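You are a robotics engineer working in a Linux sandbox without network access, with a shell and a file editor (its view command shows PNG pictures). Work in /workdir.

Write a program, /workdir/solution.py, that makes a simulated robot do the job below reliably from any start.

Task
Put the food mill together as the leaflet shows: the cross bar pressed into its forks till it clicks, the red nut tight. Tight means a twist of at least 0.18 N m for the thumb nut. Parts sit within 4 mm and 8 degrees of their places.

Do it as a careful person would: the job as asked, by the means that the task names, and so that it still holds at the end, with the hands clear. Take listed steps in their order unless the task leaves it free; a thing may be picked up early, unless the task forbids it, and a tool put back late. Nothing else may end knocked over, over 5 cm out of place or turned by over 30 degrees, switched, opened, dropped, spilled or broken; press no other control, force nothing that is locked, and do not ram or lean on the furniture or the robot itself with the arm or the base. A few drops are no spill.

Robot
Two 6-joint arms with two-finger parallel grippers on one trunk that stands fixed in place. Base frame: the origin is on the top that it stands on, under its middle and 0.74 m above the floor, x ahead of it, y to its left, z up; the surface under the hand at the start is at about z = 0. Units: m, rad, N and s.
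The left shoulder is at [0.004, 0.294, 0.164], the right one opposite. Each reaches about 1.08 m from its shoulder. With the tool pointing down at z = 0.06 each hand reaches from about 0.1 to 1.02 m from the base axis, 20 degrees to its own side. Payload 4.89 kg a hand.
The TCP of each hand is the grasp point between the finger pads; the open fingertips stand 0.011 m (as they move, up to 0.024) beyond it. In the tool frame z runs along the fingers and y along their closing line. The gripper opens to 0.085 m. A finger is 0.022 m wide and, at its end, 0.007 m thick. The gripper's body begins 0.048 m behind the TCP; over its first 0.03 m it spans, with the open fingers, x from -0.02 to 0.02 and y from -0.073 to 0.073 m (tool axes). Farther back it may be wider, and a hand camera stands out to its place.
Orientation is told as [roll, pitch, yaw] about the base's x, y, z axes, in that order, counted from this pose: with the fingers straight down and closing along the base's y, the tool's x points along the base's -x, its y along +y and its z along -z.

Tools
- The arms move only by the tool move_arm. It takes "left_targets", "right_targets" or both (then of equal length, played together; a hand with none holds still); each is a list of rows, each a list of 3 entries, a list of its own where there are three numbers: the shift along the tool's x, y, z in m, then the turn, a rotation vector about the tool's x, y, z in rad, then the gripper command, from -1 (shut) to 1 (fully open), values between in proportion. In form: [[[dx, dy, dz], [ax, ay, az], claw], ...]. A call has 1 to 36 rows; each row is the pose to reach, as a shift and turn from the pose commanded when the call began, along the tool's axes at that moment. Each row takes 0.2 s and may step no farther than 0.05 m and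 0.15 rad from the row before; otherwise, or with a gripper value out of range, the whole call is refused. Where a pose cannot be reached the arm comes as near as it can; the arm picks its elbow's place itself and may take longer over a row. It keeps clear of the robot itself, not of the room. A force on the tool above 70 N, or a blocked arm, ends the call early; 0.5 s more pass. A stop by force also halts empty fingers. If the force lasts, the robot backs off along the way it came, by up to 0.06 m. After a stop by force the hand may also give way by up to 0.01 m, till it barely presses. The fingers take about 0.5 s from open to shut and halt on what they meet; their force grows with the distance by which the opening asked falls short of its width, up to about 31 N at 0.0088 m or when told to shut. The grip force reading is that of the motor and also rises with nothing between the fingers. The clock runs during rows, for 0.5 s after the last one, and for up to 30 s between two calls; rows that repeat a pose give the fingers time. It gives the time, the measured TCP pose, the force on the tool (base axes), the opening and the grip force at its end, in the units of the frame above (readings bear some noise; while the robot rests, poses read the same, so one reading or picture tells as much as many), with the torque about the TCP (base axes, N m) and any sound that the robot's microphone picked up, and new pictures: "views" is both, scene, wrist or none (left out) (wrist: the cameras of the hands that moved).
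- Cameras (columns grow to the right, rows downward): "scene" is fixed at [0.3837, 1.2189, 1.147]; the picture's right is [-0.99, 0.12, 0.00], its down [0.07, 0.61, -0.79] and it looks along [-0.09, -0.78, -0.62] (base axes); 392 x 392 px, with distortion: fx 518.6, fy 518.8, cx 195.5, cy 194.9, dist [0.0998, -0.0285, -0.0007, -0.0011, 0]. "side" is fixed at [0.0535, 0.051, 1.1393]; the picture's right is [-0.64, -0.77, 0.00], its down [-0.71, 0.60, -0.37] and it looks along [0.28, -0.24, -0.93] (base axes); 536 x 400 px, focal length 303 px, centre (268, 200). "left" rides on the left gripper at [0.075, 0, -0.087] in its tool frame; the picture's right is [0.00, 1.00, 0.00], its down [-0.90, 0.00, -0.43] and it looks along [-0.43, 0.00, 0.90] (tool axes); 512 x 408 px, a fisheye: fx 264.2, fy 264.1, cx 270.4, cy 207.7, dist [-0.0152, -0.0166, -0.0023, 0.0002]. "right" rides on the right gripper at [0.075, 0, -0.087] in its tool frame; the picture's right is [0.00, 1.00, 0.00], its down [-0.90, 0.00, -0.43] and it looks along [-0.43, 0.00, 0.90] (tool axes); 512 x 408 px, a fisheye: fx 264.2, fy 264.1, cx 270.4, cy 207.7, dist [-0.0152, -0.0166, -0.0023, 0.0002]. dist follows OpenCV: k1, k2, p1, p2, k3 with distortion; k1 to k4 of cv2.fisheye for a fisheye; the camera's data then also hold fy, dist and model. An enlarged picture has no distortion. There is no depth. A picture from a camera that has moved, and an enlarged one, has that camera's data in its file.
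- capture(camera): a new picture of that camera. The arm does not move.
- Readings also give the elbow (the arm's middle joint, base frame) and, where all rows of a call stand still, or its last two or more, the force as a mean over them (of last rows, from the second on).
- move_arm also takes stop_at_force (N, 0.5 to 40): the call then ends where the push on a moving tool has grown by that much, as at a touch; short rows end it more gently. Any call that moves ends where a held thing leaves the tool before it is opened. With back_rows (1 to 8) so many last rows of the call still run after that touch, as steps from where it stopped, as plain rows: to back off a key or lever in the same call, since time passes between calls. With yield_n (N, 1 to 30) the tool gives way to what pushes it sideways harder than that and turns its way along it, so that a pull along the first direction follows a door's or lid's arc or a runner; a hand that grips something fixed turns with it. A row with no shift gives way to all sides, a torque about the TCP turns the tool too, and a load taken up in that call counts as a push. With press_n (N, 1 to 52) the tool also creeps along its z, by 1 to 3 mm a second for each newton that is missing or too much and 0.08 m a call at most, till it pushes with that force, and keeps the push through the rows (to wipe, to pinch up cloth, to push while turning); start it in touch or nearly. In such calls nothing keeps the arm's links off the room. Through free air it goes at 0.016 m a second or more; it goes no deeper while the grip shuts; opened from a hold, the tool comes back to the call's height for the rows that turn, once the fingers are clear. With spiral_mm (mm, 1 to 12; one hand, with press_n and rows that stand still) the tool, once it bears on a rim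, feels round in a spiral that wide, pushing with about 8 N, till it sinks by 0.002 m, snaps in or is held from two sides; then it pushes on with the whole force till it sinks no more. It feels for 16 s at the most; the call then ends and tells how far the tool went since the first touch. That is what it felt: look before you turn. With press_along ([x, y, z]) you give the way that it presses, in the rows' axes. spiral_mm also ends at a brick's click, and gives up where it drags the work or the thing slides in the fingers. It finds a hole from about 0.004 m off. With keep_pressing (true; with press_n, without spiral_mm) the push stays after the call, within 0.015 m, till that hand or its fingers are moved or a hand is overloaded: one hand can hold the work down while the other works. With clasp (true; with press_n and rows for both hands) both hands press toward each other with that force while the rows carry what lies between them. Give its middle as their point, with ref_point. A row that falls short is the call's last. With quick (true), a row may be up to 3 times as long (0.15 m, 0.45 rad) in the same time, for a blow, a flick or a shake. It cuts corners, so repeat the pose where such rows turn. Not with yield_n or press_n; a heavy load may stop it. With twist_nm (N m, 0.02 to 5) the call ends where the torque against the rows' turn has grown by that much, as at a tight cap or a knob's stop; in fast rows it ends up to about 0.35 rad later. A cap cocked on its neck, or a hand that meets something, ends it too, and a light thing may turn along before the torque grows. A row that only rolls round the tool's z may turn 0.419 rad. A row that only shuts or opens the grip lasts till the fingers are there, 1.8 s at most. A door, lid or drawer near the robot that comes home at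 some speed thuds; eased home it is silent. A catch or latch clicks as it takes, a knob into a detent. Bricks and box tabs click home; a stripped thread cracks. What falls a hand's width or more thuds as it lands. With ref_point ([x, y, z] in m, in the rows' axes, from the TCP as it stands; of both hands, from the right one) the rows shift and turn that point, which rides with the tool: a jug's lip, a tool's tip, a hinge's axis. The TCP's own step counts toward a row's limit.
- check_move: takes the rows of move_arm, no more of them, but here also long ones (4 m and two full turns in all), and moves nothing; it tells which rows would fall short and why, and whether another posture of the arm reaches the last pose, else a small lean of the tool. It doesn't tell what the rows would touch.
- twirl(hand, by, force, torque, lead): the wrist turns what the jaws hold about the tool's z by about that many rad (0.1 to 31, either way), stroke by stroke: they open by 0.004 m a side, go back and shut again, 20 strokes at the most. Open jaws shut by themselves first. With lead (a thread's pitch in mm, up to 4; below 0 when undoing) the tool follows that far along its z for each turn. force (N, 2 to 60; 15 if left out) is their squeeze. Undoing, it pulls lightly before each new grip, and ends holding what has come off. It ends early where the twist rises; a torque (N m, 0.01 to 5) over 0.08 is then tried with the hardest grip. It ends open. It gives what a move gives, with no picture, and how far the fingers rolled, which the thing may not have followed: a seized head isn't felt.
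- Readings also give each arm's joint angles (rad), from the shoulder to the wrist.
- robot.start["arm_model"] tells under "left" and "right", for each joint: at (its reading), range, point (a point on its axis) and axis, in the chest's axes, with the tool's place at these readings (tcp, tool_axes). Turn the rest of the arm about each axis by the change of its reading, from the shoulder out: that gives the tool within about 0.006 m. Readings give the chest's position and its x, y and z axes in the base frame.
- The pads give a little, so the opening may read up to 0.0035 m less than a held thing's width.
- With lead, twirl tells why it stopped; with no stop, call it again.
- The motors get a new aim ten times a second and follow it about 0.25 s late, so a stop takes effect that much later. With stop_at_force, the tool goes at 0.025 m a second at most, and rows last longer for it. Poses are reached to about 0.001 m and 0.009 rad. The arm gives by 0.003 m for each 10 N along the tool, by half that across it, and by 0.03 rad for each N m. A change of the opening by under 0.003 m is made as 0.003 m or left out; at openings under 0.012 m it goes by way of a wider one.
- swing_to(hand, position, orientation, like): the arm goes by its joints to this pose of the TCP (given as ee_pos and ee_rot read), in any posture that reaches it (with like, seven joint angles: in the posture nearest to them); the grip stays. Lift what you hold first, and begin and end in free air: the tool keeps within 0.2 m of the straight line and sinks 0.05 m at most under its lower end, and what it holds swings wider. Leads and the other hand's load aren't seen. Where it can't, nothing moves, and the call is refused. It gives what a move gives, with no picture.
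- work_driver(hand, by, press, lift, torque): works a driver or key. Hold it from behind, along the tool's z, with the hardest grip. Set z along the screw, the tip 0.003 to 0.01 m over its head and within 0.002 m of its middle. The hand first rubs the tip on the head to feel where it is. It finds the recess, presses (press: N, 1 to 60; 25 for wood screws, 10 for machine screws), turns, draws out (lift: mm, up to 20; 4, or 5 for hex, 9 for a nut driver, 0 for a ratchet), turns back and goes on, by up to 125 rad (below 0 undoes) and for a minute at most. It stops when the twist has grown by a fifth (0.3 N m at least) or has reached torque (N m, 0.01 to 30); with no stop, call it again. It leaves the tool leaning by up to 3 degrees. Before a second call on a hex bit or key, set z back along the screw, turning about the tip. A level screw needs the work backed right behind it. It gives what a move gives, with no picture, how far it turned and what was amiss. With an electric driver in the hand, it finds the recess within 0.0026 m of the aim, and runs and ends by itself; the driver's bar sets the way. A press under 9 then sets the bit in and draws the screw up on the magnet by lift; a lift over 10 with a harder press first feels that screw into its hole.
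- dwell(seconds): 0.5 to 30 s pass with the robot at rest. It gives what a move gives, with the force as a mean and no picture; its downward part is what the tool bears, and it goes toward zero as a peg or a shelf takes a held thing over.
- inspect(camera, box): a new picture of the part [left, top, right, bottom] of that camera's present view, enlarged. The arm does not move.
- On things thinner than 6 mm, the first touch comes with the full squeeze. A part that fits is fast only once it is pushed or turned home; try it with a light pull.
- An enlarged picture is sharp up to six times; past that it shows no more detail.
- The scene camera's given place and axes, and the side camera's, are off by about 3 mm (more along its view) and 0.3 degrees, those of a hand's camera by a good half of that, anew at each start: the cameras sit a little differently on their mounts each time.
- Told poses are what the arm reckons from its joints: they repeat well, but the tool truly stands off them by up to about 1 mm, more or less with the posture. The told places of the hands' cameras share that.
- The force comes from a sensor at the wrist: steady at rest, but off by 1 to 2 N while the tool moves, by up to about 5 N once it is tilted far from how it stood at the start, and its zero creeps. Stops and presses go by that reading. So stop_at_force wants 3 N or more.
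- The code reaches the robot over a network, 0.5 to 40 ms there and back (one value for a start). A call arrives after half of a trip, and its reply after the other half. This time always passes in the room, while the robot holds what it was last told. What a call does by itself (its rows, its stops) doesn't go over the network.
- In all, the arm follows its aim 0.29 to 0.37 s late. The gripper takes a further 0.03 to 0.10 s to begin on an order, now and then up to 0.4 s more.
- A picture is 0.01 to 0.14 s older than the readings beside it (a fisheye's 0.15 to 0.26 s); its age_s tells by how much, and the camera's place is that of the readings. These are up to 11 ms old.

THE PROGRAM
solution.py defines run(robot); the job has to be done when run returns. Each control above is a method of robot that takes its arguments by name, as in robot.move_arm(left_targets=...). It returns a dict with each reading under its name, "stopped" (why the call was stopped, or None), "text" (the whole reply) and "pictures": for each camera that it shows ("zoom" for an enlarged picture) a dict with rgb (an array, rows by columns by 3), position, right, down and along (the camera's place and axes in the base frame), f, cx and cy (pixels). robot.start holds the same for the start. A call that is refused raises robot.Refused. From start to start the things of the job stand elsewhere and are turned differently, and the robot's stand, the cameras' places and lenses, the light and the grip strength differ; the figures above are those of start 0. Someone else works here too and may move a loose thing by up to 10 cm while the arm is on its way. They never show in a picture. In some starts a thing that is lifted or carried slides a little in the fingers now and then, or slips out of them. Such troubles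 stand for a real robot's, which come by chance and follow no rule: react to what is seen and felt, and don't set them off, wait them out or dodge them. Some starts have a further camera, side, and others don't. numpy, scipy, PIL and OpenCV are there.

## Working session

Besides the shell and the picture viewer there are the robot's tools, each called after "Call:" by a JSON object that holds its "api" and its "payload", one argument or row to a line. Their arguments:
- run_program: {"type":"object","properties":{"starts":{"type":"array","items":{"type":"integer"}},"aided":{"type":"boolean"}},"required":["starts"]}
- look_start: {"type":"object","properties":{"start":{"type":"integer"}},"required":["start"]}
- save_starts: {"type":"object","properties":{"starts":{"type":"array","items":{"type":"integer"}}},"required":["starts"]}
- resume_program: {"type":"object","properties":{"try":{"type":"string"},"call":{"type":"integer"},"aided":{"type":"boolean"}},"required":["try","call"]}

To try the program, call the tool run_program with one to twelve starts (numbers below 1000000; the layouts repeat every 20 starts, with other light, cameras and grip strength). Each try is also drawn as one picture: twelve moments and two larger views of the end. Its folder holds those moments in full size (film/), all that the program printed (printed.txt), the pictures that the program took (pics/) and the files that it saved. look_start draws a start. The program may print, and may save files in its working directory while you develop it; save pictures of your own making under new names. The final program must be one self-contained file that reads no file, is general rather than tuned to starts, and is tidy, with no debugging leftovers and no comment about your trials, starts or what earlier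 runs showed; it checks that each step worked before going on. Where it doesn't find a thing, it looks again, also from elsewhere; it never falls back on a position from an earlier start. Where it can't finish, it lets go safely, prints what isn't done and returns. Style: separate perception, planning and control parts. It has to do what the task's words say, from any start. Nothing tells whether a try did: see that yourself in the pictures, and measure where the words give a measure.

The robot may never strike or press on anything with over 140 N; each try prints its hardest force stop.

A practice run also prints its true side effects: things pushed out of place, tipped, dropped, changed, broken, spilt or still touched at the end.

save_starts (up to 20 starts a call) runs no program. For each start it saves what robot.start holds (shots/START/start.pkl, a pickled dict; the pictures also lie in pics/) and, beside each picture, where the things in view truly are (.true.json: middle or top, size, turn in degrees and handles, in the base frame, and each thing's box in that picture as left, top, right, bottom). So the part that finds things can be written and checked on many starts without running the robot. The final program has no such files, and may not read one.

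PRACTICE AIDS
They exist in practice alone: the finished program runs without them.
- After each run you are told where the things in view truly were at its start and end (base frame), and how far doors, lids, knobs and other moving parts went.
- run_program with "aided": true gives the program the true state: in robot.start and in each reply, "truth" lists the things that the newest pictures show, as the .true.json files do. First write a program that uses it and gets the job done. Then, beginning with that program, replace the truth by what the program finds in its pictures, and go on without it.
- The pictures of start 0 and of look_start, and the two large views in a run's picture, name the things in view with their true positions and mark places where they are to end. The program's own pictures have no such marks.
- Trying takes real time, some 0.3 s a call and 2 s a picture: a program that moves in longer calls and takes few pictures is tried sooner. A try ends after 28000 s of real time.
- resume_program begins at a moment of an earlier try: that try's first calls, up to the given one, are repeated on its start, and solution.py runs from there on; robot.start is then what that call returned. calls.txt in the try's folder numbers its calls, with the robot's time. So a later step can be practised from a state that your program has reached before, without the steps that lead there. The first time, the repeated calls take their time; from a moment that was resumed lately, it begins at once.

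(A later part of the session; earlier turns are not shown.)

```bash
cd /workdir; cat src/c1_view.py src/c2_find.py
```

```text
# =============================================================================
# Perception
# =============================================================================

class View:
    """A hand camera's picture, with the camera's pose and the pose of the hand that bore it."""

    def __init__(self, picture, hand, opening, mount, links):
        self.rgb = picture["rgb"]
        self.focal = np.array([picture["f"], picture.get("fy", picture["f"])])
        self.middle = np.array([picture["cx"], picture["cy"]])
        self.fisheye = picture["dist"] if picture.get("model") == "fisheye" else None
        left, _, right = np.linalg.svd(np.c_[picture["right"], picture["down"], picture["along"]])
        self.told = pose(picture["position"])
        self.told[:3, :3] = left @ right
        self.hand, self.fingers, self.mount, self.links = hand, hand_shape(round(opening * 1000)), mount, links

    def camera(self, mount=None):
        """The camera's pose, corrected by the mount's error (a pose in the tool frame)."""
        return self.hand @ (self.mount if mount is None else mount) @ inverse(self.hand) @ self.told

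    @property
    def eye(self):
        return self.camera()[:3, 3]

    def bent(self, angle):
        return angle * np.polyval([*self.fisheye[::-1], 1], angle ** 2)

    def pixels(self, local):
        """Where points of the camera's frame show."""
        if self.fisheye is None:
            scale = 1 / np.maximum(local[..., 2], 1e-3)
        else:
            across = np.hypot(local[..., 0], local[..., 1]) + 1e-9
            scale = self.bent(np.minimum(np.arctan2(across, local[..., 2]), 1.4)) / across
        return local[..., :2] * scale[..., None] * self.focal + self.middle

    def project(self, points):
        return self.pixels(apply(inverse(self.camera()), points))

    def holds(self, pixels, margin=4):
        """Which pixels lie in the lit part of the picture."""
        inside = ((pixels >= margin) & (pixels < np.array(self.rgb.shape[1::-1]) - margin)).all(-1)
        return inside if self.fisheye is None else inside & (np.linalg.norm(pixels - self.middle, axis=-1) < 258)

    def robot_hides(self, points, margin=0.0):
        return robot_hides(self.eye, points, [(self.fingers, self.hand)], self.links, margin)

    def pixel_size(self, point):
        return np.linalg.norm(point - self.eye) / self.focal[0]

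    def tone(self):
        return cv2.GaussianBlur(np.sqrt(self.rgb.astype(np.float32) / 255), (0, 0), 0.9)

    def edges(self):
        """For each pixel the edge's doubled angle as a vector, near unit length on a clear edge."""
        gx, gy = (cv2.Sobel(self.tone, cv2.CV_32F, k, 1 - k, scale=1 / 8) for k in (1, 0))
        doubled = np.dstack([(gx * gx - gy * gy).sum(2), (2 * gx * gy).sum(2)])
        size = np.linalg.norm(doubled, axis=2, keepdims=True)
        return doubled / (size + max(4 * self.grain, 0.02) ** 2)

    def grain(self):
        return float(np.median(np.linalg.norm(np.diff(self.tone, axis=1), axis=2)))


def sample(image, pixels):
    flat = pixels.reshape(-1, pixels.shape[-2], 2).astype(np.float32)
    return cv2.remap(image, flat, None, cv2.INTER_LINEAR).reshape(pixels.shape[:-1] + image.shape[2:])


def hidden(eye, points, things, skin=0.0002):
    """Which points are hidden by any of the things, given as (shape, pose)."""
    out = np.zeros(len(points), bool)
    for shape, T in things:
        out |= shape.hides(apply(inverse(T), eye), apply(inverse(T), points), skin)
    return out


def robot_hides(eye, points, hand, links, margin):
    out = hidden(eye, points, hand, -margin)
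    for a, b, radius in links:
        out[~out] = segment_gap(eye, points[~out], a, b) < radius + 4 * margin
    return out


class Outline:
    """Those edge points of a posed shape that one view can show."""

    def __init__(self, view, shape, T, blockers):
        self.view = view
        self.scale = view.pixel_size(apply(T, shape.centre))
        points, along = shape.edge_points(apply(inverse(T), view.eye), min(3 * self.scale, 0.001))
        world = apply(T, points)
        shown = view.holds(view.project(world)) & ~view.robot_hides(world) & ~hidden(view.eye, world, blockers)
        pick = np.flatnonzero(shown)[::max(1, shown.sum() // 300)]
        self.points, self.along = points[pick], along[pick]

    def trace(self, relative):
        """The points' pixels and the edges' normals, for poses of the shape in the camera's frame."""
        rotation = np.swapaxes(relative[..., :3, :3], -1, -2)
        local = self.points @ rotation + relative[..., None, :3, 3]
        pixels = self.view.pixels(local)
        return pixels, unit(self.view.pixels(local + 1e-4 * self.along @ rotation) - pixels)[..., ::-1] * (1, -1)

    def agreement(self, relative, edges):
        pixels, normals = self.trace(relative)
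        found = sample(edges, pixels)
        nx, ny = normals[..., 0], normals[..., 1]
        return found[..., 0] * (nx * nx - ny * ny) + found[..., 1] * 2 * nx * ny

    def match(self, relative, reach):
        """The picture's edges near the points, within reach pixels: places, normals, weights."""
        pixels, normals = self.trace(relative)
        steps = np.arange(-reach - 1, reach + 1.1, 0.5)
        line = pixels[:, None] + steps[:, None] * normals[:, None]
        profile = sum(sample(self.view.tone, line + k * normals[:, None, ::-1] * (1, -1)) for k in (-1.5, 0, 1.5)) / 3
        slope = np.linalg.norm(profile[:, 2:] - profile[:, :-2], axis=2)
        low, peak, high = slope[:, :-2], slope[:, 1:-1], slope[:, 2:]
        clear = peak ** 2 / (peak ** 2 + max(4 * self.view.grain, 0.02) ** 2) * (peak >= low) * (peak >= high)
        rows, best = np.arange(len(pixels)), (clear * np.exp(-(steps[2:-2] / reach) ** 2)).argmax(1)
        a, b, c = low[rows, best], peak[rows, best], high[rows, best]
        offset = steps[2:-2][best] + 0.25 * (a - c) / np.minimum(a - 2 * b + c, -1e-9) * (clear[rows, best] > 0)
        return pixels + offset[:, None] * normals, normals, clear[rows, best]


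@dataclass
class Fit:
    pose: np.ndarray
    support: float


def twists(rows):
    """Poses from rows of shift and rotation vector."""
    T = np.tile(np.eye(4), (len(rows), 1, 1))
    T[:, :3, :3], T[:, :3, 3] = Rotation.from_rotvec(rows[:, 3:]).as_matrix(), rows[:, :3]
    return T


def outlines_of(shape, T, views, blockers):
    found = [Outline(view, shape, T, blockers) for view in views]
    return [outline for outline in found if len(outline.points) >= 8]


def search(outlines, placed, extent):
    """The parameters (in units of their spread) that lay the outlines best on the pictures' edges."""
    random = np.random.default_rng(0)
    cloud = random.normal(size=(1200, 6))
    cloud[0] = 0
    for width in 0.5 ** np.arange(2, 7):
        poses, score = placed(cloud), -0.004 * (cloud ** 2).sum(1)
        for outline in outlines:
            blur = float(np.clip(width * extent / outline.scale, 1, 12))
            edges = cv2.GaussianBlur(outline.view.edges, (0, 0), blur) * np.hypot(1, blur / 1.5)
            agreement = outline.agreement(inverse(outline.view.camera()) @ poses, edges)
            score += agreement.clip(-0.2, 1).mean(1) / len(outlines)
        best = cloud[np.argsort(-score)[:25]]
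        cloud = np.vstack([best, np.repeat(best, 14, 0) + width * random.normal(size=(350, 6))])
    return best[0]


def settle(outlines, relative, x, reaches):
    """Draw the outlines onto the nearest edges; relative(view, rows) poses the shape in a camera's frame."""
    for reach in reaches:
        matches = [outline.match(relative(outline.view, x[None])[0], reach) for outline in outlines]
        for _ in range(2):
            stiffness, pull = np.eye(len(x)), -x
            for outline, (places, normals, weights) in zip(outlines, matches):
                pixels, _ = outline.trace(relative(outline.view, np.vstack([x, x + 1e-3 * np.eye(len(x))])))
                miss = ((pixels - places) * normals).sum(2)
                slopes = (miss[1:] - miss[0]) / 1e-3
                weights = 0.2 * weights ** 2 / (1 + (2.5 * miss[0] / reach) ** 2) ** 2
                stiffness += (slopes * weights) @ slopes.T
                pull -= (slopes * weights) @ miss[0]
            x = x + np.linalg.solve(stiffness, pull)
    return x


def fit(shape, guess, views, spread, blockers=(), frame=None):
    """The shape's pose near a guess. The spread (shift, turn) counts in the frame, by default the guess."""
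    frame, spread, blockers = guess if frame is None else frame, np.array(spread), list(blockers)

    def placed(rows):
        return frame @ twists(rows * spread) @ inverse(frame) @ guess

    def relative(view, rows):
        return inverse(view.camera()) @ placed(rows)

    x = np.zeros(6)
    outlines = outlines_of(shape, guess, views, blockers)
    if outlines:
        x = search(outlines, placed, spread[:3].max() + 0.5 * shape.radius * spread[3:].max())
    for reaches in ((4, 3), (3, 2, 2)):
        x = settle(outlines_of(shape, placed(x[None])[0], views, blockers), relative, x, reaches)
    return judge(shape, placed(x[None])[0], views, blockers)


def judge(shape, T, views, blockers):
    """How much of the posed shape's outline the pictures bear out."""
    votes = [o.agreement(inverse(o.view.camera()) @ T, o.view.edges) for o in outlines_of(shape, T, views, blockers)]
    votes = np.concatenate(votes + [[]])
    return Fit(T, float((votes > 0.35).sum() / max(len(votes), 40)))


def calibrate(shape, guess, views):
    """The mount's error of the camera that took these views of one thing, and that thing's pose."""
    spread = np.array([0.005, 0.005, 0.0007, 0.001, 0.001, 0.03, 0.002, 0.002, 0.002, 0.003, 0.003, 0.003])
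    lens = pose(CAMERA_PLACE)

    def mounts(rows):
        return lens @ twists(rows[:, 6:] * spread[6:]) @ inverse(lens)

    def placed(rows):
        return guess @ twists(rows[:, :6] * spread[:6])

    def relative(view, rows):
        return np.linalg.inv(view.camera(mounts(rows))) @ placed(rows)

    x = settle(outlines_of(shape, guess, views, []), relative, np.zeros(12), (8, 6, 5, 4, 3, 3, 2, 2, 2))
    return mounts(x[None])[0], placed(x[None])[0]


CELL, GRID_START, GRID_SIZE = 0.003, np.array([-0.15, -1.0]), (400, 660)
BARE, METAL, RED, WOOD, FILLED = range(5)


def ramp(values, low, high):
    return np.clip((values - low) / (high - low), 0, 1)


class ColourView:
    """What each pixel of a wide view shows (bare table, metal, red, wood), and which pixels count."""

    def __init__(self, view):
        self.view, self.eye = view, view.eye
        logs = np.log(cv2.GaussianBlur(view.rgb.astype(np.float32), (0, 0), 0.7) + 6)
        pixels = np.stack(np.meshgrid(*(np.arange(0.5, n, 2) for n in view.rgb.shape[1::-1])), -1)
        self.size, pixels = pixels.shape[:2], pixels.reshape(-1, 2)
        flat = (pixels - view.middle) / view.focal
        bent, angles = np.linalg.norm(flat, axis=1) + 1e-9, np.linspace(0, 1.4, 100)
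        angle = np.interp(bent, view.bent(angles), angles)
        rays = np.c_[flat * (np.sin(angle) / bent)[:, None], np.cos(angle)] @ view.camera()[:3, :3].T
        self.ground = self.eye + rays * (self.eye[2] / np.maximum(-rays[:, 2], 0.05))[:, None]
        self.open = view.holds(pixels) & (rays[:, 2] < -0.3)
        self.open[self.open] = ~view.robot_hides(self.ground[self.open], 0.002)
        hues = np.dstack([logs[..., 0] - logs[..., 1], logs[..., 0] - logs[..., 2]])
        samples = hues[::2, ::2].reshape(-1, 2)[self.open]
        hues -= np.median(samples[samples[:, 1] < np.percentile(samples[:, 1], 10) + 0.15], 0)
        filled, red = ramp(hues[..., 1], 0.17, 0.33), ramp(hues[..., 0], 0.65, 0.95)
        wood = ramp(hues[..., 1], 0.8, 1.1) * (1 - red)
        self.colours = np.dstack([1 - filled, filled * (1 - red), red, wood]).astype(np.float32)

    def cover(self, things, margin):
        self.open[self.open] &= ~hidden(self.eye, self.ground[self.open], things, -margin)

    def at(self, points):
        """The colours at points in space, and how much this view counts there."""
        pixels = self.view.project(points)
        shown = sample(self.open.reshape(self.size).astype(np.float32), pixels / 2 - 0.25) > 0.99
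        offset = points - self.eye
        return sample(self.colours, pixels), shown * offset[..., 2] ** 2 / (offset ** 2).sum(-1) ** 2


def patch(xs, ys, z, step=0.008):
    return corners(*(np.linspace(a, b, int((b - a) / step) + 1 + (b > a)) for a, b in (xs, ys)), [z])


def fan(radii, degrees, z):
    """Points on opposite sectors."""
    return np.array([(s * r * np.cos(a), s * r * np.sin(a), z) for r in radii for a in rad(degrees) for s in (1, -1)])


def border(half_x, half_y, step, centre=(0, 0, 0)):
    sides = [patch((x, x), (-half_y, half_y), 0, step) for x in (-half_x, half_x)]
    return np.vstack(sides + [patch((-half_x, half_x), (y, y), 0, step) for y in (-half_y, half_y)]) + centre


# For each thing: the turns to try, and the colours that groups of its points must show. The first group leads.
PATTERNS = {
    "bowl": (range(0, 360, 3), [(RED, patch((-0.004, 0.004), (0.127, 0.195), 0.11)), (METAL, ring(0.094, 0.11, 24)),
                                (METAL, ring(0.057, 0.045, 16)), (BARE, ring(0.125, 0.11, 24)),
                                (BARE, border(0.02, 0.05, 0.02, (0, 0.165, 0.11)))]),
    "leaflet": (range(0, 360, 4), [(FILLED, patch((-0.2, 0.2), (-0.088, -0.05), 0, 0.04)),
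                                   (FILLED, patch((-0.2, 0.2), (0, 0), 0.2, 0.04)),
                                   (BARE, patch((-0.2, 0.2), (-0.107, -0.107), 0, 0.03)),
                                   (BARE, corners((-0.222, 0.222), (-0.09, -0.07), [0]))]),
    "stand": (range(0, 90, 6), [(WOOD, patch((-0.034, 0.034), (-0.034, 0.034), 0.015, 0.02)),
                                (BARE, border(0.05, 0.05, 0.02))]),
    "crank": (range(0, 360, 5), [(RED, ring(0.005, 0.03, 6, KNOB[:2])), (METAL, ring(0.008, 0.015, 8)),
                                 (METAL, patch((-0.002, 0.002), (0.016, 0.05), 0)),
                                 (BARE, border(0.02, 0.057, 0.015, (0, 0.036, 0)))]),
    "bar": (range(0, 180, 2), [(METAL, patch((-0.097, 0.097), (-0.004, 0.004), 0.015, 0.012)),
                               (BARE, corners(np.linspace(-0.1, 0.1, 9), (-0.018, 0.018), [0])),
                               (BARE, corners((-0.112, 0.112), (-0.004, 0.004), [0.015]))]),
    "disc": ([0], [(METAL, lathe([(0.02, 0), (0.04, 0)], 16)), (METAL, ring(0.055, 0)), (BARE, ring(0.068, 0))]),
    "paddle": (range(0, 180, 6), [(METAL, fan((0.025, 0.037, 0.048), np.arange(12, 110, 12), 0.015)),
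                                  (BARE, fan((0.035, 0.05), (137, 150, 163), 0.015)), (BARE, ring(0.066, 0.015))]),
    "nut": ([0], [(RED, ring(0.007, 0.015, 10)), (BARE, ring(0.021, 0.015, 16))]),
}


def patterns_of(name):
    """(rest, turns, groups) for each way of lying that has a look of its own."""
    yield np.eye(4), *PATTERNS[name]
    if name == "paddle":
        degrees, groups = PATTERNS[name]
        yield rise(STAND_HEIGHT), degrees, [(METAL, groups[0][1] + STAND_HEIGHT * Z)]
    for rest in (rest for rest in RESTS[name][1:] if lean_of(rest) < 3):
        core, body = thinned(apply(rest, SHAPES[name].spokes((0.3, 0.5, 0.7, 0.9))), 0.008), apply(rest, SHAPES[name].cloud)
        core = core[np.argsort(SHAPES[name].gap(apply(inverse(rest), core)))]
        core[:, 2] = (core[:, 2] / 0.015).round() * 0.015
        around = patch((-0.13, 0.13), (-0.13, 0.13), 0, 0.005)
        gaps = np.linalg.norm(around[:, None, :2] - body[:, :2], axis=2).min(1)
        yield rest, range(0, 360, 6), [(FILLED, np.roll(core, len(core) // 2, 0)), (BARE, around[abs(gaps - 0.012) < 0.002])]


class Overview:
    """Wide views laid over each other on level grids, to find things by their colours."""

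    def __init__(self, views):
        self.views, self.layers = views, {}
        self.cells = np.moveaxis(np.indices(GRID_SIZE), 0, -1) * CELL + GRID_START

    def cover(self, things):
        for view in self.views:
            view.cover(things, 0.003)
        self.layers = {}

    def layer(self, z):
        """The share of each colour in each cell at that height, times whether it was seen; and that."""
        if z not in self.layers:
            seen = [view.at(np.dstack([self.cells, np.full(GRID_SIZE, z)])) for view in self.views]
            colours, weights = np.array([c for c, _ in seen]), np.array([w for _, w in seen], np.float32)
            weights /= weights.sum(0) + 1e-9
            mean = (colours * weights[..., None]).sum(0)
            bare = (colours[..., BARE] * ramp(weights, 0.05, 0.15)).max(0)
            known = weights.sum(0)
            self.layers[z] = np.dstack([bare, mean[..., 1:], known - bare, known]).astype(np.float32)
        return self.layers[z]

    def table(self):
        """The corners of the table top."""
        bare = cv2.morphologyEx((self.layer(0)[..., BARE] > 0.5).astype(np.uint8), cv2.MORPH_OPEN, np.ones((7, 7)))
        top = max(cv2.findContours(bare, cv2.RETR_EXTERNAL, cv2.CHAIN_APPROX_SIMPLE)[0], key=cv2.contourArea)
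        return cv2.boxPoints(cv2.minAreaRect(top))[:, ::-1] * CELL + GRID_START

    def scores(self, groups, places, rotation):
        score = np.ones(len(places))
        for colour, points in groups:
            alive = score > 0.15
            if alive.any():
                at = ((places[alive, None] + (points @ rotation.T)[:, :2] - GRID_START) / CELL)[..., ::-1]
                found = np.hstack([sample(self.layer(z), at[:, points[:, 2] == z]) for z in set(points[:, 2])])
                found = found[..., [colour, -1]].mean(1)
                score[alive] *= (found[:, 0] + 0.05) / (found[:, 1] + 0.1) * (found[:, 1] + 0.05) ** 0.15
        return score

    def candidates(self, degrees, groups, allowed, count=3):
        """The likeliest places of a pattern, each with its score; allowed(places) says where it may lie."""
        colour, points = groups[0]
        anchor = points[len(points) // 2]
        lead = self.cells[self.layer(anchor[2])[..., colour] > 0.4]
        lead = lead[allowed(lead)]
        lead = lead[::1 + len(lead) // 4000]
        rows = [np.zeros((0, 4))]
        for yaw in rad(degrees) if len(lead) else ():
            rotation = turn(Z, yaw)[:3, :3]
            places = lead - (rotation @ anchor)[:2]
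            rows.append(np.c_[places, np.full(len(places), yaw), self.scores(groups, places, rotation)])
        rows, found = np.vstack(rows), []
        while len(found) < count and len(rows) and rows[:, 3].max() > 0.15:
            x, y, yaw, score = rows[rows[:, 3].argmax()]
            found.append((score, pose((x, y, 0), yaw * Z)))
            rows = rows[np.hypot(rows[:, 0] - x, rows[:, 1] - y) > 0.03]
        return found
```

```bash
cd /workdir; cat src/c3_scene.py src/e_control.py
```

```text
SEEN_CLEARLY, SEEN_WELL, SEEN = 0.8, 0.55, 0.4
PATTERN_FLOORS = collections.defaultdict(lambda: 0.36, bowl=0.15, stand=0.15)
LYING_FLAT, LYING_LOOSE = (0.003, 0.003, 0.001, 0.004, 0.004, 0.06), (0.005, 0.005, 0.008, 0.1, 0.1, 0.12)
AS_GRIPPED, SLID = (0.001, 0.001, 0.0002, 0.005, 0.02, 0.02), (0.004, 0.001, 0.004, 0.02, 0.1, 0.03)


def likelier(expected, other):
    """The expected fit, unless the pictures clearly favour the other."""
    return other if other.support > expected.support + 0.08 else expected


class Scene:
    """Where the things are. Those that sit in the bowl move with it."""

    def __init__(self):
        self.things, self.fitted = {}, []
        self.edges, self.walls = None, np.zeros((0, 4))

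    def shapes(self, *left_out):
        return [(SHAPES[name], T) for name, T in self.things.items() if name not in left_out]

    def put(self, name, T):
        if name == "bowl" and name in self.things:
            change = T @ inverse(self.things[name])
            self.things |= {part: change @ self.things[part] for part in self.fitted}
        self.things[name] = T

    def turn_over(self, name):
        """A part that looks the same from both sides has proved to be upside down."""
        self.fitted.remove(name)
        self.things[name] = self.things[name] @ RESTS[name][-1]

    def top_of(self, name):
        return self.things[name] @ rise(SHAPES[name].points[:, 2].max())

    def seat_of(self, name):
        """Where a part belongs: the disc and the bar go by the bowl, the others by the part under them."""
        return upright(self.things["bowl"] if name in ("disc", "bar") else self.top_of(HOSTS[name]), PARTS[name].seat)

    def play_of(self, name):
        """How far a fitted part may lie off where it was last seen."""
        lean = 0.005 if name == "disc" else 0.012 if "bar" in self.fitted else 0.025
        return 0.001, 0.001, 0.0004, lean, lean, 0.001 if name == "disc" else 0.1

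    def is_seated(self, name, height):
        T = inverse(self.things["bowl"]) @ self.things[name]
        in_line = name != "bar" or abs(wrap(yaw_of(T), np.pi)) < rad(3)
        return in_line and np.hypot(T[0, 3], T[1, 3]) < 0.0035 and abs(T[2, 3] - height) < 0.0025 and lean_of(T) < rad(6.5)

    def is_by_bowl(self, T):
        return np.linalg.norm((T - self.things["bowl"])[:2, 3]) < 0.2 and T[2, 3] > 0.03

    def map_table(self, overview):
        """Find the table's edges as planes; each is taken for a wall unless the floor shows beyond it."""
        starts = overview.table()
        ends = np.roll(starts, -1, 0)
        inward = unit((ends - starts)[:, ::-1] * (1, -1))
        inward *= np.sign(((starts.mean(0) - starts) * inward).sum(1))[:, None]
        self.edges, walls = np.c_[inward, np.zeros(4), -(inward * starts).sum(1)], []
        for a, b, plane in zip(starts, ends, self.edges):
            beyond = np.linspace(a, b, 40) - 0.04 * plane[:2]
            found = sample(overview.layer(0), (beyond[:, ::-1] - GRID_START[::-1]) / CELL).mean(0)
            if found[RED] + found[WOOD] < 0.5 * found[-1] and plane[0] < 0.7:
                walls.append(plane)
        self.walls = np.reshape(walls, (-1, 4))

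    def lying(self, name, guess, views):
        """The pose of a loose thing near a guess: at rest on the table, unless the pictures say otherwise."""
        blockers, (place, rest) = self.shapes(name), nearest_rest(name, guess)
        flat = fit(SHAPES[name], place @ rest, views, LYING_FLAT, blockers, place)
        if name == "bowl" or (flat.support > SEEN_CLEARLY and name != "paddle"):
            return flat
        return likelier(flat, fit(SHAPES[name], guess, views, LYING_LOOSE, blockers, guess @ inverse(rest)))

    def find(self, name, overview, near=None):
        """Look for a thing on the table, or only within reach of a place. Tells whether it was found."""
        def allowed(places):
            on_table = (places @ self.edges[:, :2].T + self.edges[:, 3] > 0.008).all(1)
            on_table &= np.linalg.norm(np.c_[places[:, 0], abs(places[:, 1])] - SHOULDER[:2], axis=1) > 0.085
            return on_table & (near is None or np.linalg.norm(places - near[:2, 3], axis=1) < 0.3)

        best, most, views = None, 0, [colours.view for colours in overview.views]
        for rest, degrees, groups in patterns_of(name):
            for score, place in overview.candidates(degrees, groups, allowed):
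                found = Fit(place, score) if name == "leaflet" else self.lying(name, place @ rest, views)
                merit = score * found.support ** 3
                if found.support > SEEN and score * found.support > PATTERN_FLOORS[name] and merit > most:
                    best, most = found, merit
            if best and best.support > SEEN_CLEARLY:
                break
        if best:
            self.put(name, best.pose)
        return best is not None

    def find_all(self, names, views, near=None):
        """Look for these things in wide views; returns those that are still missing."""
        overview = Overview([ColourView(view) for view in views])
        if self.edges is None:
            self.map_table(overview)
        overview.cover(self.shapes(*names, *self.fitted * ("bowl" in names)))
        missing = []
        for name in (name for name in PATTERNS if name in names):
            if self.find(name, overview, near):
                overview.cover([(SHAPES[name], self.things[name])])
            else:
                missing.append(name)
        return missing

    def find_in_bowl(self, name, views):
        """Look for a part in the bowl or on it. Tells whether it was found."""
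        guesses = [self.seat_of(name) @ turn(Z, yaw) for yaw in rad(range(0, 360, 15))]
        best = max((fit(SHAPES[name], T, views, LYING_LOOSE, self.shapes(name)) for T in guesses), key=lambda f: f.support)
        if best.support > SEEN_WELL:
            self.things[name] = best.pose
            if self.is_seated(name, PARTS[name].seat):
                self.fitted.append(name)
        return best.support > SEEN_WELL

    def confirm(self, name, views):
        """Measure a loose thing anew where it was. Tells whether it is still there."""
        found = self.lying(name, self.things[name], views)
        if found.support > SEEN_WELL:
            self.put(name, found.pose)
        return found.support > SEEN_WELL

    def update(self, views):
        """Check every loose thing in wide views and look for those that are gone; returns the missing ones."""
        gone = [name for name in PATTERNS if name not in self.fitted
                and (name == "leaflet" or name not in self.things or not self.confirm(name, views))]
        return self.find_all(gone, views)

    def track(self, name, views):
        """Measure a loose thing anew; if it isn't where it was, look round there. Tells whether it was found."""
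        if self.confirm(name, views):
            return True
        if self.find_all([name], views[:1], self.things[name]):
            return False
        self.put(name, self.lying(name, self.things[name], views).pose)
        return True

    def strays(self, view, *left_out):
        """The loose things that should show well in this view but are no longer near it."""
        lost = []
        for name in [name for name in self.things if name not in (*left_out, *self.fitted, "leaflet")]:
            points = apply(self.things[name], SHAPES[name].cloud)
            shown = view.holds(view.project(points), 20) & ~view.robot_hides(points, 0.002)
            shown &= ~hidden(view.eye, points, self.shapes(name, *self.fitted))
            if shown.mean() > 0.7 and np.linalg.norm(points.mean(0) - view.eye) < 0.4:
                if self.lying(name, self.things[name], [view]).support < SEEN and not self.track(name, [view]):
                    lost.append(name)
        return lost

    def measure_bowl(self, views, extra=()):
        found = fit(SHAPES["bowl"], self.things["bowl"], views, (0.003, 0.003, 0.0005, 0.002, 0.002, 0.03),
                    self.shapes("bowl") + list(extra))
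        if found.support > SEEN:
            self.put("bowl", found.pose)
        return found.support > SEEN

    def measure_fitted(self, name, views, spreads, extra=()):
        """Measure a part in the bowl anew, the narrowest spread first. Tells whether the pictures bear it out."""
        blockers = self.shapes(name) + list(extra)
        found = functools.reduce(likelier, (fit(SHAPES[name], self.things[name], views, s, blockers) for s in spreads))
        if found.support > SEEN:
            self.things[name] = found.pose
        return found.support > SEEN


def grip_seen(name, views, grip):
    """The tool's pose in the frame of the part that it holds, or None where the part doesn't show."""
    hand = views[0].hand
    spin = np.r_[np.zeros(5), 0.12 * (name == "nut")]
    found = likelier(*(fit(SHAPES[name], hand @ inverse(grip), views, spread + spin, frame=hand @ rise(0.015))
                       for spread in (AS_GRIPPED, SLID)))
    return inverse(found.pose) @ hand if found.support > SEEN else None


# =============================================================================
# Control
# =============================================================================

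class Arms:
    """The robot's arms, grippers and hand cameras."""

    def __init__(self, robot):
        self.robot, self.reading = robot, dict(robot.start)
        self.claws = dict.fromkeys(SIDES, 1.0)
        self.mounts = {side: np.eye(4) for side in SIDES}
        self.sounds = []

    def tool(self, side):
        roll, tilt, yaw = self.reading[f"{side}_ee_rot"]
        return tool_pose(self.reading[f"{side}_ee_pos"], yaw, tilt, roll)

    def joints(self, side):
        return np.array(self.reading[f"{side}_joint angles"])[[0, 1, 3, 4, 5, 6]]

    def opening(self, side):
        return self.reading[f"{side}_opening"]

    def holds_something(self, side):
        return self.claws[side] == -1 and self.opening(side) > 0.003

    def call(self, control, **arguments):
        try:
            reply = getattr(self.robot, control)(**arguments)
        except self.robot.Refused as refusal:
            raise Trouble(f"{control} was refused: {refusal}") from None
        self.reading |= reply
        self.sounds += re.findall(r"\w+", " ".join(re.findall(r"^heard: (.*)$", reply["text"], re.MULTILINE)))
        return reply

    def play(self, side, steps, **options):
        """Run rows, given as poses in the present tool frame. Returns why the call was stopped, if it was."""
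        rows = [[T[:3, 3].tolist(), rotvec_of(T).tolist(), self.claws[side]] for T in steps]
        return self.call("move_arm", **{f"{side}_targets": rows}, **options)["stopped"]

    def follow(self, side, poses):
        """Go through free air. A stretch that ends short, as it does after a push, is taken up once more."""
        again = False
        while poses:
            stretch, here = poses[:20], inverse(self.tool(side))
            stopped = self.play(side, [here @ T for T in stretch + stretch[-1:] * 2])
            if self.claws[side] == -1 and "left the tool" in (stopped or ""):
                raise Trouble(f"something slipped out of the {side} hand")
            if not stopped and distance(self.tool(side), stretch[-1]) < 0.005:
                poses, again = poses[20:], False
            elif again or (stopped and "left the tool" not in stopped):
                raise Trouble(f"the {side} arm didn't get through: {stopped or 'it fell short'}")
            else:
                near = min(range(len(stretch)), key=lambda k: distance(self.tool(side), stretch[k]))
                poses, again = between(self.tool(side), stretch[near], ROW_SHIFT, ROW_TURN) + poses[near + 1:], True

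    def go_straight(self, side, goal):
        self.follow(side, between(self.tool(side), goal, ROW_SHIFT, ROW_TURN))

    def feel(self, side, poses, force=5):
        """Go through the poses until something is touched. Tells whether the way was free."""
        here = inverse(self.tool(side))
        return not self.play(side, [here @ T for T in poses + poses[-1:]], stop_at_force=force)

    def feel_to(self, side, goal, slow=0.01, force=5):
        """The same on a straight line, slowly over its last stretch."""
        start = self.tool(side)
        late = pose(unit(start[:3, 3] - goal[:3, 3]) * min(slow, distance(start, goal))) @ goal
        return self.feel(side, between(start, late) + between(late, goal, 0.002), force)

    def press(self, side, force, **options):
        """Push straight down with this force."""
        down = (self.tool(side)[:3, :3].T @ -Z).tolist()
        self.play(side, [np.eye(4)] * 12, press_n=force, press_along=down, **options)

    def weight(self, side):
        """What the tool bears at rest."""
        return -self.call("dwell", seconds=0.5)[f"{side}_ft_force"][2]

    def set_fingers(self, side, opening):
        """Open to this width, or shut with zero. Returns the opening reached."""
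        claw = float(np.clip(2 * opening / FULLY_OPEN - 1, -1, 1))
        if claw != self.claws[side]:
            self.claws[side] = claw
            self.play(side, [np.eye(4)] * 3)
        return self.opening(side)

    def screw(self, side, torque, pitch):
        """Turn the held nut on for a while. Tells whether it came up to the torque."""
        reply = self.call("twirl", hand=side, by=20, lead=pitch, torque=torque)
        self.claws[side] = 2 * self.opening(side) / FULLY_OPEN - 1
        return "rose to the torque" in reply["text"]

    def look(self, side, links, spots=()):
        """The hand camera's wide view, then an enlarged one of each spot (point, radius) that lies in it."""
        def view(picture):
            return View(picture, self.tool(side), self.opening(side), self.mounts[side], links)

        views = [view(self.call("capture", camera=side)["pictures"][side])]
        size = np.array(views[0].rgb.shape[1::-1])
        for point, radius in spots:
            middle, half = views[0].project(point), int(np.clip(radius / views[0].pixel_size(point), 43, 200))
            if views[0].holds(middle):
                corner = np.clip(middle.round() - half, 0, size - 2 * half).astype(int).tolist()
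                box = corner + [c + 2 * half for c in corner]
                views.append(view(self.call("inspect", camera=side, box=box)["pictures"]["zoom"]))
        return views
```

```bash
cd /workdir; cat src/f_job.py
```

```text
# =============================================================================
# The job
# =============================================================================

# Tool poses to look from, given for the left hand as (position, yaw, tilt) in degrees.
SURVEY = [((0.28, 0.12, 0.4), 0, 14), ((0.36, 0.36, 0.42), 90, 10), ((0.33, 0.34, 0.42), 0, 10)]
FURTHER_LOOKOUTS = [((0.36, y, 0.33), yaw, tilt) for y in (0.15, 0.4, -0.1, 0.55)
                    for yaw, tilt in ((150, -5), (-60, 10), (0, -15))]
CLOSE_UPS = {"disc": ((0, 0, 0.003), 0.07), "paddle": ((0, 0, 0.03), 0.075), "bar": ((0, 0, 0.01), 0.04),
             "crank": ((0, 0.033, 0.015), 0.058), "nut": ((0, 0, 0.012), 0.025)}
NUT_TORQUE, THREAD_PITCH_MM, TIGHT_NUT_SEAT, CLICKED_BAR_SEAT = 0.27, 1.0, 0.146, 0.116
MOST_TRIES = 14

Held = collections.namedtuple("Held", "side name grip")


class Explorer:
    """Gets the arms about and keeps the scene up to date."""

    def __init__(self, robot):
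        self.arms, self.scene, self.held = Arms(robot), Scene(), None

    def room(self):
        return Room(dict(self.scene.things), self.scene.walls, {side: self.arms.joints(side) for side in SIDES},
                    {side: self.arms.opening(side) for side in SIDES})

    def try_to_go(self, side, goal):
        """Bring a hand to a pose. Tells whether there was a free way."""
        if distance(self.arms.tool(side), goal) < 0.003 and angle_between(self.arms.tool(side), goal) < 0.02:
            return True
        load = self.held.grip.load(self.held.name) if self.held and self.held.side == side else None
        way = self.room().route(side, goal, load)
        self.arms.follow(side, way)
        return bool(way)

    def go(self, side, goal):
        if not self.try_to_go(side, goal):
            raise Trouble(f"no free way for the {side} arm")

    def rest(self, side, posture=REST_POSTURES[0]):
        self.go(side, skeleton(side, posture)[0][0])

    def make_way_for(self, side, posture=REST_POSTURES[0]):
        if not self.try_to_go(other(side), skeleton(other(side), posture)[0][0]):
            self.rest(side)
            self.rest(other(side), posture)

    def draw_back(self, side):
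        """Take the hand out along its own axis, as far as is free."""
        T, opening = self.arms.tool(side), self.arms.opening(side)
        for back in (LOOK_BACK, 0.06, 0.04, 0.02):
            if (self.room().least_gaps(side, [T @ rise(-back)], opening) > -0.002).all():
                return self.arms.go_straight(side, T @ rise(-back))

    def look(self, side, *spots):
        return self.arms.look(side, self.room().links(side), spots)

    def close_up(self, name, T=None):
        point, radius = CLOSE_UPS[name]
        return apply(self.scene.things[name] if T is None else T, point), radius

    def wide_views(self, lookouts):
        """Bring each hand in turn to these lookouts, yielding its view."""
        for side, sign in SIDES.items():
            self.make_way_for(side)
            self.arms.set_fingers(side, FULLY_OPEN)
            for position, yaw, tilt in lookouts:
                goal = tool_pose(np.array(position) * (1, sign, 1), sign * rad(yaw), rad(tilt))
                if (self.room().least_gaps(side, [goal], FULLY_OPEN) > (0, 0.02, 0)).all() and self.try_to_go(side, goal):
                    yield self.look(side)[0]

    def bowl_views(self, side):
        """Views into the bowl with the hand turned several ways."""
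        self.make_way_for(side)
        self.arms.set_fingers(side, FULLY_OPEN)
        lookouts = plan_lookouts(self.room(), side, apply(self.scene.things["bowl"], 0.08 * Z), 3, 0.15)
        return [self.look(side)[0] for goal in lookouts if self.try_to_go(side, goal)]

    def survey(self, *needed):
        """Make sure of every loose thing, looking further while a needed one is missing."""
        views = list(self.wide_views(SURVEY))
        missing, further = self.scene.update(views), self.wide_views(FURTHER_LOOKOUTS)
        for name in (name for name in needed if name in missing):
            self.scene.things.pop(name, None)
            if name in PARTS and self.look_into_bowl(name):
                continue
            while name in missing:
                views.append(next(further, None))
                if views[-1] is None:
                    raise Stuck(f"the {name} is nowhere to be seen")
                missing = self.scene.find_all(missing, views[-3:])

    def look_into_bowl(self, name):
        """Tells whether a lost part was found in the bowl or on it."""
        bowl = self.scene.things["bowl"]
        self.scene.things.pop(name, None)
        views = self.bowl_views("left" if bowl[1, 3] > 0 else "right")
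        return self.scene.measure_bowl(views) and self.scene.find_in_bowl(name, views)

    def calibrate_camera(self, side):
        """Learn how the camera sits on its mount, from the bowl."""
        for _ in range(3):
            views = self.bowl_views(side)
            if not views:
                return
            mount, T = calibrate(SHAPES["bowl"], self.scene.things["bowl"], views)
            for view in views:
                view.mount = mount
            if all(judge(SHAPES["bowl"], T, [view], []).support > SEEN_WELL for view in views):
                self.arms.mounts[side] = mount
                return self.scene.put("bowl", T)
            if not self.scene.track("bowl", views[-1:]):
                self.survey("bowl")

    def review(self, name, views):
        """Bring the scene up to date from close views of a loose thing."""
        before = dict(self.scene.things)
        lost = [name] * (not self.scene.track(name, views)) + self.scene.strays(views[0], name)
        if lost:
            raise Trouble(f"the {lost[0]} is gone from its place")
        for thing, T in before.items():
            if distance(T, self.scene.things[thing]) > 0.015:
                raise Moved(f"the {thing} has moved")

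    def sits(self, name, side, height):
        """Look whether a part sits on the bowl's axis, level and at this height."""
        views = self.look(side, self.close_up(name))
        if not self.scene.measure_bowl(views[:1]):
            raise Trouble("the bowl is gone from its place")
        yaw = {"disc": 0.001, "nut": 0.15}.get(name, 0.06)
        lean = {"disc": 0.003, "bar": 0.01}.get(name, 0.03)
        spreads = (0.001, 0.001, 0.0002, lean, lean, yaw), (0.003, 0.003, 0.003, 0.05, 0.05, yaw)
        return self.scene.measure_fitted(name, views, spreads) and self.scene.is_seated(name, height)


class Handler(Explorer):
    """Takes parts, passes them on, sets them down and fits them."""

    def grasp(self, name, side, grip):
        """Shut the fingers on a part, looking at it twice on the way in."""
        things = self.scene.things
        self.arms.set_fingers(side, grip.wide)
        self.go(side, things[name] @ grip.pose @ rise(-LOOK_BACK))
        for back in (0.035, 0):
            self.review(name, self.look(side, self.close_up(name)))
            grip = grip.cleared(things[name])
            if pick_strain(self.room(), side, name, things[name], grip) == np.inf:
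                raise Moved(f"the {name} needs another grip")
            hold = things[name] @ grip.pose
            self.arms.go_straight(side, hold @ rise(-distance(hold, self.arms.tool(side))))
            if not self.arms.feel_to(side, hold @ rise(-back)):
                raise Trouble(f"the fingers met something on the way to the {name}")
        if abs(self.arms.set_fingers(side, 0) - grip.width) > 0.003:
            self.let_go(side, grip.wide)
            raise Trouble(f"the fingers missed the {name}")
        self.held = Held(side, name, grip)

    def let_go(self, side, opening):
        self.arms.set_fingers(side, opening)
        if self.held and self.held.side == side:
            self.held = None
        self.draw_back(side)

    def held_pose(self):
        return self.arms.tool(self.held.side) @ inverse(self.held.grip.pose)

    def check_hold(self, *spots):
        """See how the held part lies in the fingers now. Returns whether it shows, and the views."""
        side, name, grip = self.held
        views = self.look(side, self.close_up(name, self.held_pose()), *spots)
        if not self.arms.holds_something(side):
            raise Trouble(f"the {name} slipped out of the {side} hand")
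        found = grip_seen(name, views[:2], grip.pose)
        if found is not None:
            self.held = Held(side, name, Grip(found, grip.width))
        return found is not None, views

    def lift(self):
        side, name, _ = self.held
        height = lift_height(self.room(), name, self.scene.things.pop(name))
        goal = rise(height) @ self.arms.tool(side)
        if height == LIFT:
            self.arms.go_straight(side, goal)
        elif not self.arms.feel_to(side, goal, 0.001, 4):
            self.scene.put(name, self.held_pose())
            self.let_go(side, self.held.grip.wide)
            raise Trouble(f"the {name} doesn't come out freely")

    def hand_over(self):
        """Pass the held part to the other hand, which takes it from its upper side."""
        giver, name, grip = self.held
        T, second = plan_hand_over(self.room(), giver, name, grip)
        self.go(giver, T @ grip.pose)
        self.check_hold()
        self.scene.put(name, self.held_pose())
        self.grasp(name, other(giver), second)
        self.let_go(giver, grip.wide)
        self.rest(giver)

    def set_down(self):
        """Leave the held part on a free spot of the table or, failing that, straight below."""
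        side, name, grip = self.held
        self.scene.things.pop(name, None)
        spots = set_down_poses(self.room(), side, name, grip)
        T = next((T for T in spots if self.try_to_go(side, rise(0.035) @ T @ grip.pose)), None)
        if T is None:
            T = rise(-apply(self.held_pose(), SHAPES[name].points)[:, 2].min()) @ self.held_pose()
        elif self.check_hold()[0]:
            grip = self.held.grip
            self.arms.go_straight(side, rise(0.015) @ T @ grip.pose)
        self.arms.feel_to(side, rise(-0.001) @ T @ grip.pose, 0.016, 4)
        self.scene.put(name, self.held_pose())
        self.let_go(side, grip.wide)

    def free_hands(self):
        """Put down what is held and draw the hands back. Returns where a part was lost, if one was."""
        lost_at = None
        if self.held and not self.arms.holds_something(self.held.side):
            self.scene.things.pop(self.held.name, None)
            lost_at, self.held = self.held_pose(), None
        for side in (side for side in SIDES if not self.held or self.held.side != side):
            if self.room().gaps(side, self.arms.joints(side), self.arms.opening(side))[0, 1:].min() < 0.012:
                self.draw_back(side)
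        if self.held:
            self.set_down()
        return lost_at

    def aim(self):
        """Hold the part over the bowl and measure both. Returns the tool's way in, or None if the bowl has moved."""
        side, name, grip = self.held
        options = placings(self.room(), side, name, self.scene.seat_of(name), grip, self.arms.tool(side))
        if not options:
            raise Trouble(f"this grip doesn't bring the {name} to its seat")
        T, host, before = options[0][1], HOSTS.get(name), self.scene.things["bowl"]
        top = self.scene.top_of(host) if host else T
        keys = apply(top, lathe([(0.005, 0), (0.006, -0.02)], 6) if host else ring(0.097, 0.07, 12))
        self.go(side, plan_hover(self.room(), side, name, T, grip, keys))
        shows, views = self.check_hold(*[(apply(top, -0.012 * Z), 0.025)] * bool(host))
        if not shows:
            raise Trouble(f"the {name} isn't in the fingers as it was")
        load = [(SHAPES[name], self.held_pose())]
        if not self.scene.measure_bowl(views[:1], load) and not self.scene.track("bowl", views[:1]):
            raise Trouble("the bowl is gone from its place")
        if distance(before, self.scene.things["bowl"]) > 0.008:
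            return None
        if host and not self.scene.measure_fitted(host, views[::2], [self.scene.play_of(host)], load):
            raise Trouble(f"the {host} doesn't show where it was fitted")
        seat = self.scene.seat_of(name)
        yaw = yaw_of(T) - yaw_of(seat)
        if name in ("bar", "crank"):
            yaw -= wrap(yaw, rad(PARTS[name].symmetry))
        return [T @ self.held.grip.pose for T in way_in(self.scene.things, name, seat @ turn(Z, yaw))]

    def insert(self):
        """Set the held part on its seat and let go."""
        for way in filter(None, (self.aim() for _ in range(4))):
            side, name, grip = self.held
            self.arms.go_straight(side, way[0])
            slow = [T for A, B in zip(way[1:], way[2:]) for T in between(A, B, 0.002)]
            self.arms.feel(side, between(way[0], way[1]) + slow + [rise(-0.001) @ way[-1]], 4)
            if self.arms.tool(side)[2, 3] > way[-1][2, 3] + 0.003:
                self.arms.press(side, 8, spiral_mm=3)
            if self.arms.tool(side)[2, 3] < way[-1][2, 3] + 0.003:
                self.scene.put(name, way[-1] @ inverse(grip.pose))
                return self.let_go(side, grip.wide)
            self.arms.go_straight(side, rise(way[0][2, 3] - self.arms.tool(side)[2, 3]) @ self.arms.tool(side))
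        raise Trouble(f"the {self.held.name} doesn't go in")


class Job(Handler):
    """The leaflet's steps."""

    def __init__(self, robot):
        super().__init__(robot)
        self.ready, self.clicked, self.tight, self.tried = False, False, False, []

    def begin(self):
        for side, sign in SIDES.items() if not self.scene.things else ():
            T = self.arms.tool(side)
            self.arms.go_straight(side, rise(0.42 - T[2, 3]) @ T)
            self.arms.go_straight(side, tool_pose((0.33, 0.34 * sign, 0.42)))
        self.survey("bowl", "leaflet")
        for side in SIDES:
            self.calibrate_camera(side)
        self.ready = True

    def reach_for(self, name):
        plan = plan_transfer(self.room(), name, self.scene.seat_of(name), self.tried)
        self.make_way_for(plan.side, plan.rest)
        self.tried.append((plan.side, self.scene.things[name] @ plan.grip.pose))
        self.grasp(name, plan.side, plan.grip)
        return plan

    def mount(self, name):
        """Bring a part to its seat, or to a spot from which that can be done."""
        if name not in self.scene.things:
            self.survey("bowl", name)
        if name in self.scene.fitted:
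            return
        plan = self.reach_for(name)
        self.lift()
        if plan.aim == HAND_OVER:
            self.hand_over()
        if plan.aim != FIT:
            return self.set_down()
        self.arms.sounds.clear()
        self.insert()
        if not self.sits(name, plan.side, PARTS[name].seat):
            raise Trouble(f"the {name} doesn't sit right")
        self.scene.fitted.append(name)

    def holds_fast(self, name):
        """Try a fitted part with a light pull."""
        side = self.reach_for(name).side
        hold, weight = self.arms.tool(side), self.arms.weight(side)
        self.arms.go_straight(side, rise(0.005) @ hold)
        pull = self.arms.weight(side) - weight
        self.arms.go_straight(side, hold)
        self.let_go(side, self.held.grip.wide)
        return pull > 2

    def click_bar(self):
        """Press the bar home with a fingertip on either side of the shaft."""
        opening, things = 0.03, self.scene.things
        grips = [tool_pose((0.01 + tip_reach(opening)) * Z, yaw) for yaw in rad((90, 270))]
        holds = [upright(things["bar"], PARTS["bar"].seat) @ grip for grip in grips]
        side, posture, k = plan_upright_work(self.room().without("bar"), holds, opening)
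        self.make_way_for(side, posture)
        self.arms.set_fingers(side, opening)
        self.go(side, holds[k] @ rise(-0.06))
        if not self.sits("bar", side, PARTS["bar"].seat - 0.001):
            self.scene.fitted.remove("bar")
            raise Trouble("the bar doesn't lie in its forks")
        hold = upright(things["bar"], PARTS["bar"].seat) @ grips[k]
        self.arms.go_straight(side, rise(0.025) @ hold)
        self.arms.feel_to(side, rise(-0.005) @ hold, 0.013)
        for force in (20, 35, 50):
            last = "snap" in self.arms.sounds
            self.arms.press(side, force)
            if last:
                break
        self.draw_back(side)
        if not self.sits("bar", side, CLICKED_BAR_SEAT):
            raise Trouble("the bar isn't down in its forks")
        self.clicked = "snap" in self.arms.sounds or self.holds_fast("bar")
        if not self.clicked:
            print("The bar doesn't catch this way up; turning it over.")
            self.scene.turn_over("bar")

    def tighten_nut(self):
        """Screw the nut down while the other hand keeps the crank from turning along."""
        side, grip, azimuth, tilt = plan_tightening(self.room())
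        holder, things = other(side), self.scene.things
        self.make_way_for(holder)
        self.arms.set_fingers(holder, 0)
        stop = stop_pose(things["bowl"][:3, 3], azimuth, tilt)
        self.go(holder, stop @ rise(-0.07))
        if not self.arms.feel_to(holder, stop):
            raise Trouble("the hand met something on its way to the crank")
        self.arms.set_fingers(side, 0.04)
        self.go(side, things["nut"] @ grip @ rise(-0.06))
        if not self.sits("nut", side, things["nut"][2, 3]):
            self.scene.fitted.remove("nut")
            raise Trouble("the nut isn't on its thread")
        hold = pose(things["nut"][:3, 3] - apply(self.arms.tool(side), inverse(grip)[:3, 3])) @ self.arms.tool(side)
        self.arms.go_straight(side, rise(0.03) @ hold)
        if not self.arms.feel_to(side, hold):
            raise Trouble("the fingers met something on the way to the nut")
        tight = any(self.arms.screw(side, NUT_TORQUE, THREAD_PITCH_MM) for _ in range(6))
        self.let_go(side, 0.045)
        self.arms.go_straight(holder, self.arms.tool(holder) @ rise(-0.07))
        things["nut"] = upright(things["nut"], TIGHT_NUT_SEAT)
        things["crank"] = pose(things["crank"][:3, 3], (azimuth - rad(77)) * Z)
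        self.tight = self.sits("nut", side, TIGHT_NUT_SEAT) and tight
        if not self.tight:
            raise Trouble("the nut didn't come tight")

    def open_steps(self):
        """What is still to do, in order, as (words, the part in question, action)."""
        def fitting(name):
            return name in self.scene.fitted, f"fit the {name}", name, functools.partial(self.mount, name)

        steps = [(self.ready, "find the parts", None, self.begin), fitting("disc"), fitting("paddle"), fitting("bar"),
                 (self.clicked, "click the bar home", "bar", self.click_bar), fitting("crank"), fitting("nut"),
                 (self.tight, "tighten the nut", "nut", self.tighten_nut)]
        return [step[1:] for step in steps if not step[0]]

    def recover(self, name):
        """After a mishap: free the hands and find out how things lie now."""
        last_place = self.free_hands()
        if not self.ready:
            return
        last_place = self.scene.things.get(name, last_place)
        if name not in self.scene.fitted and last_place is not None and self.scene.is_by_bowl(last_place):
            if self.look_into_bowl(name):
                return
        self.survey("bowl", name)

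    def work(self):
        tries, mishap = collections.Counter(), False
        while self.open_steps():
            words, name, action = self.open_steps()[0]
            tries[words] += not mishap or 0.5
            if tries[words] > MOST_TRIES:
                raise Stuck(f"too many tries to {words}")
            try:
                if mishap:
                    self.recover(name)
                else:
                    action()
                mishap = False
            except Trouble as trouble:
                print(f"Trying again: {trouble}.")
                mishap = mishap or self.held is not None or not isinstance(trouble, Moved)
                if not mishap and self.tried:
                    self.tried.pop()
            if words not in [step[0] for step in self.open_steps()]:
                print(f"Done: {words}.")
                self.tried.clear()

    def finish(self):
        self.free_hands()
        for side in SIDES:
            self.rest(side)


def run(robot):
    job = Job(robot)
    try:
        job.work()
    except Stuck as reason:
        print(f"Stopping: {reason}. Not done: {'; '.join(step[0] for step in job.open_steps())}.")
    try:
        job.finish()
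    except Trouble as trouble:
        print(f"The hands may not be clear: {trouble}.")
```

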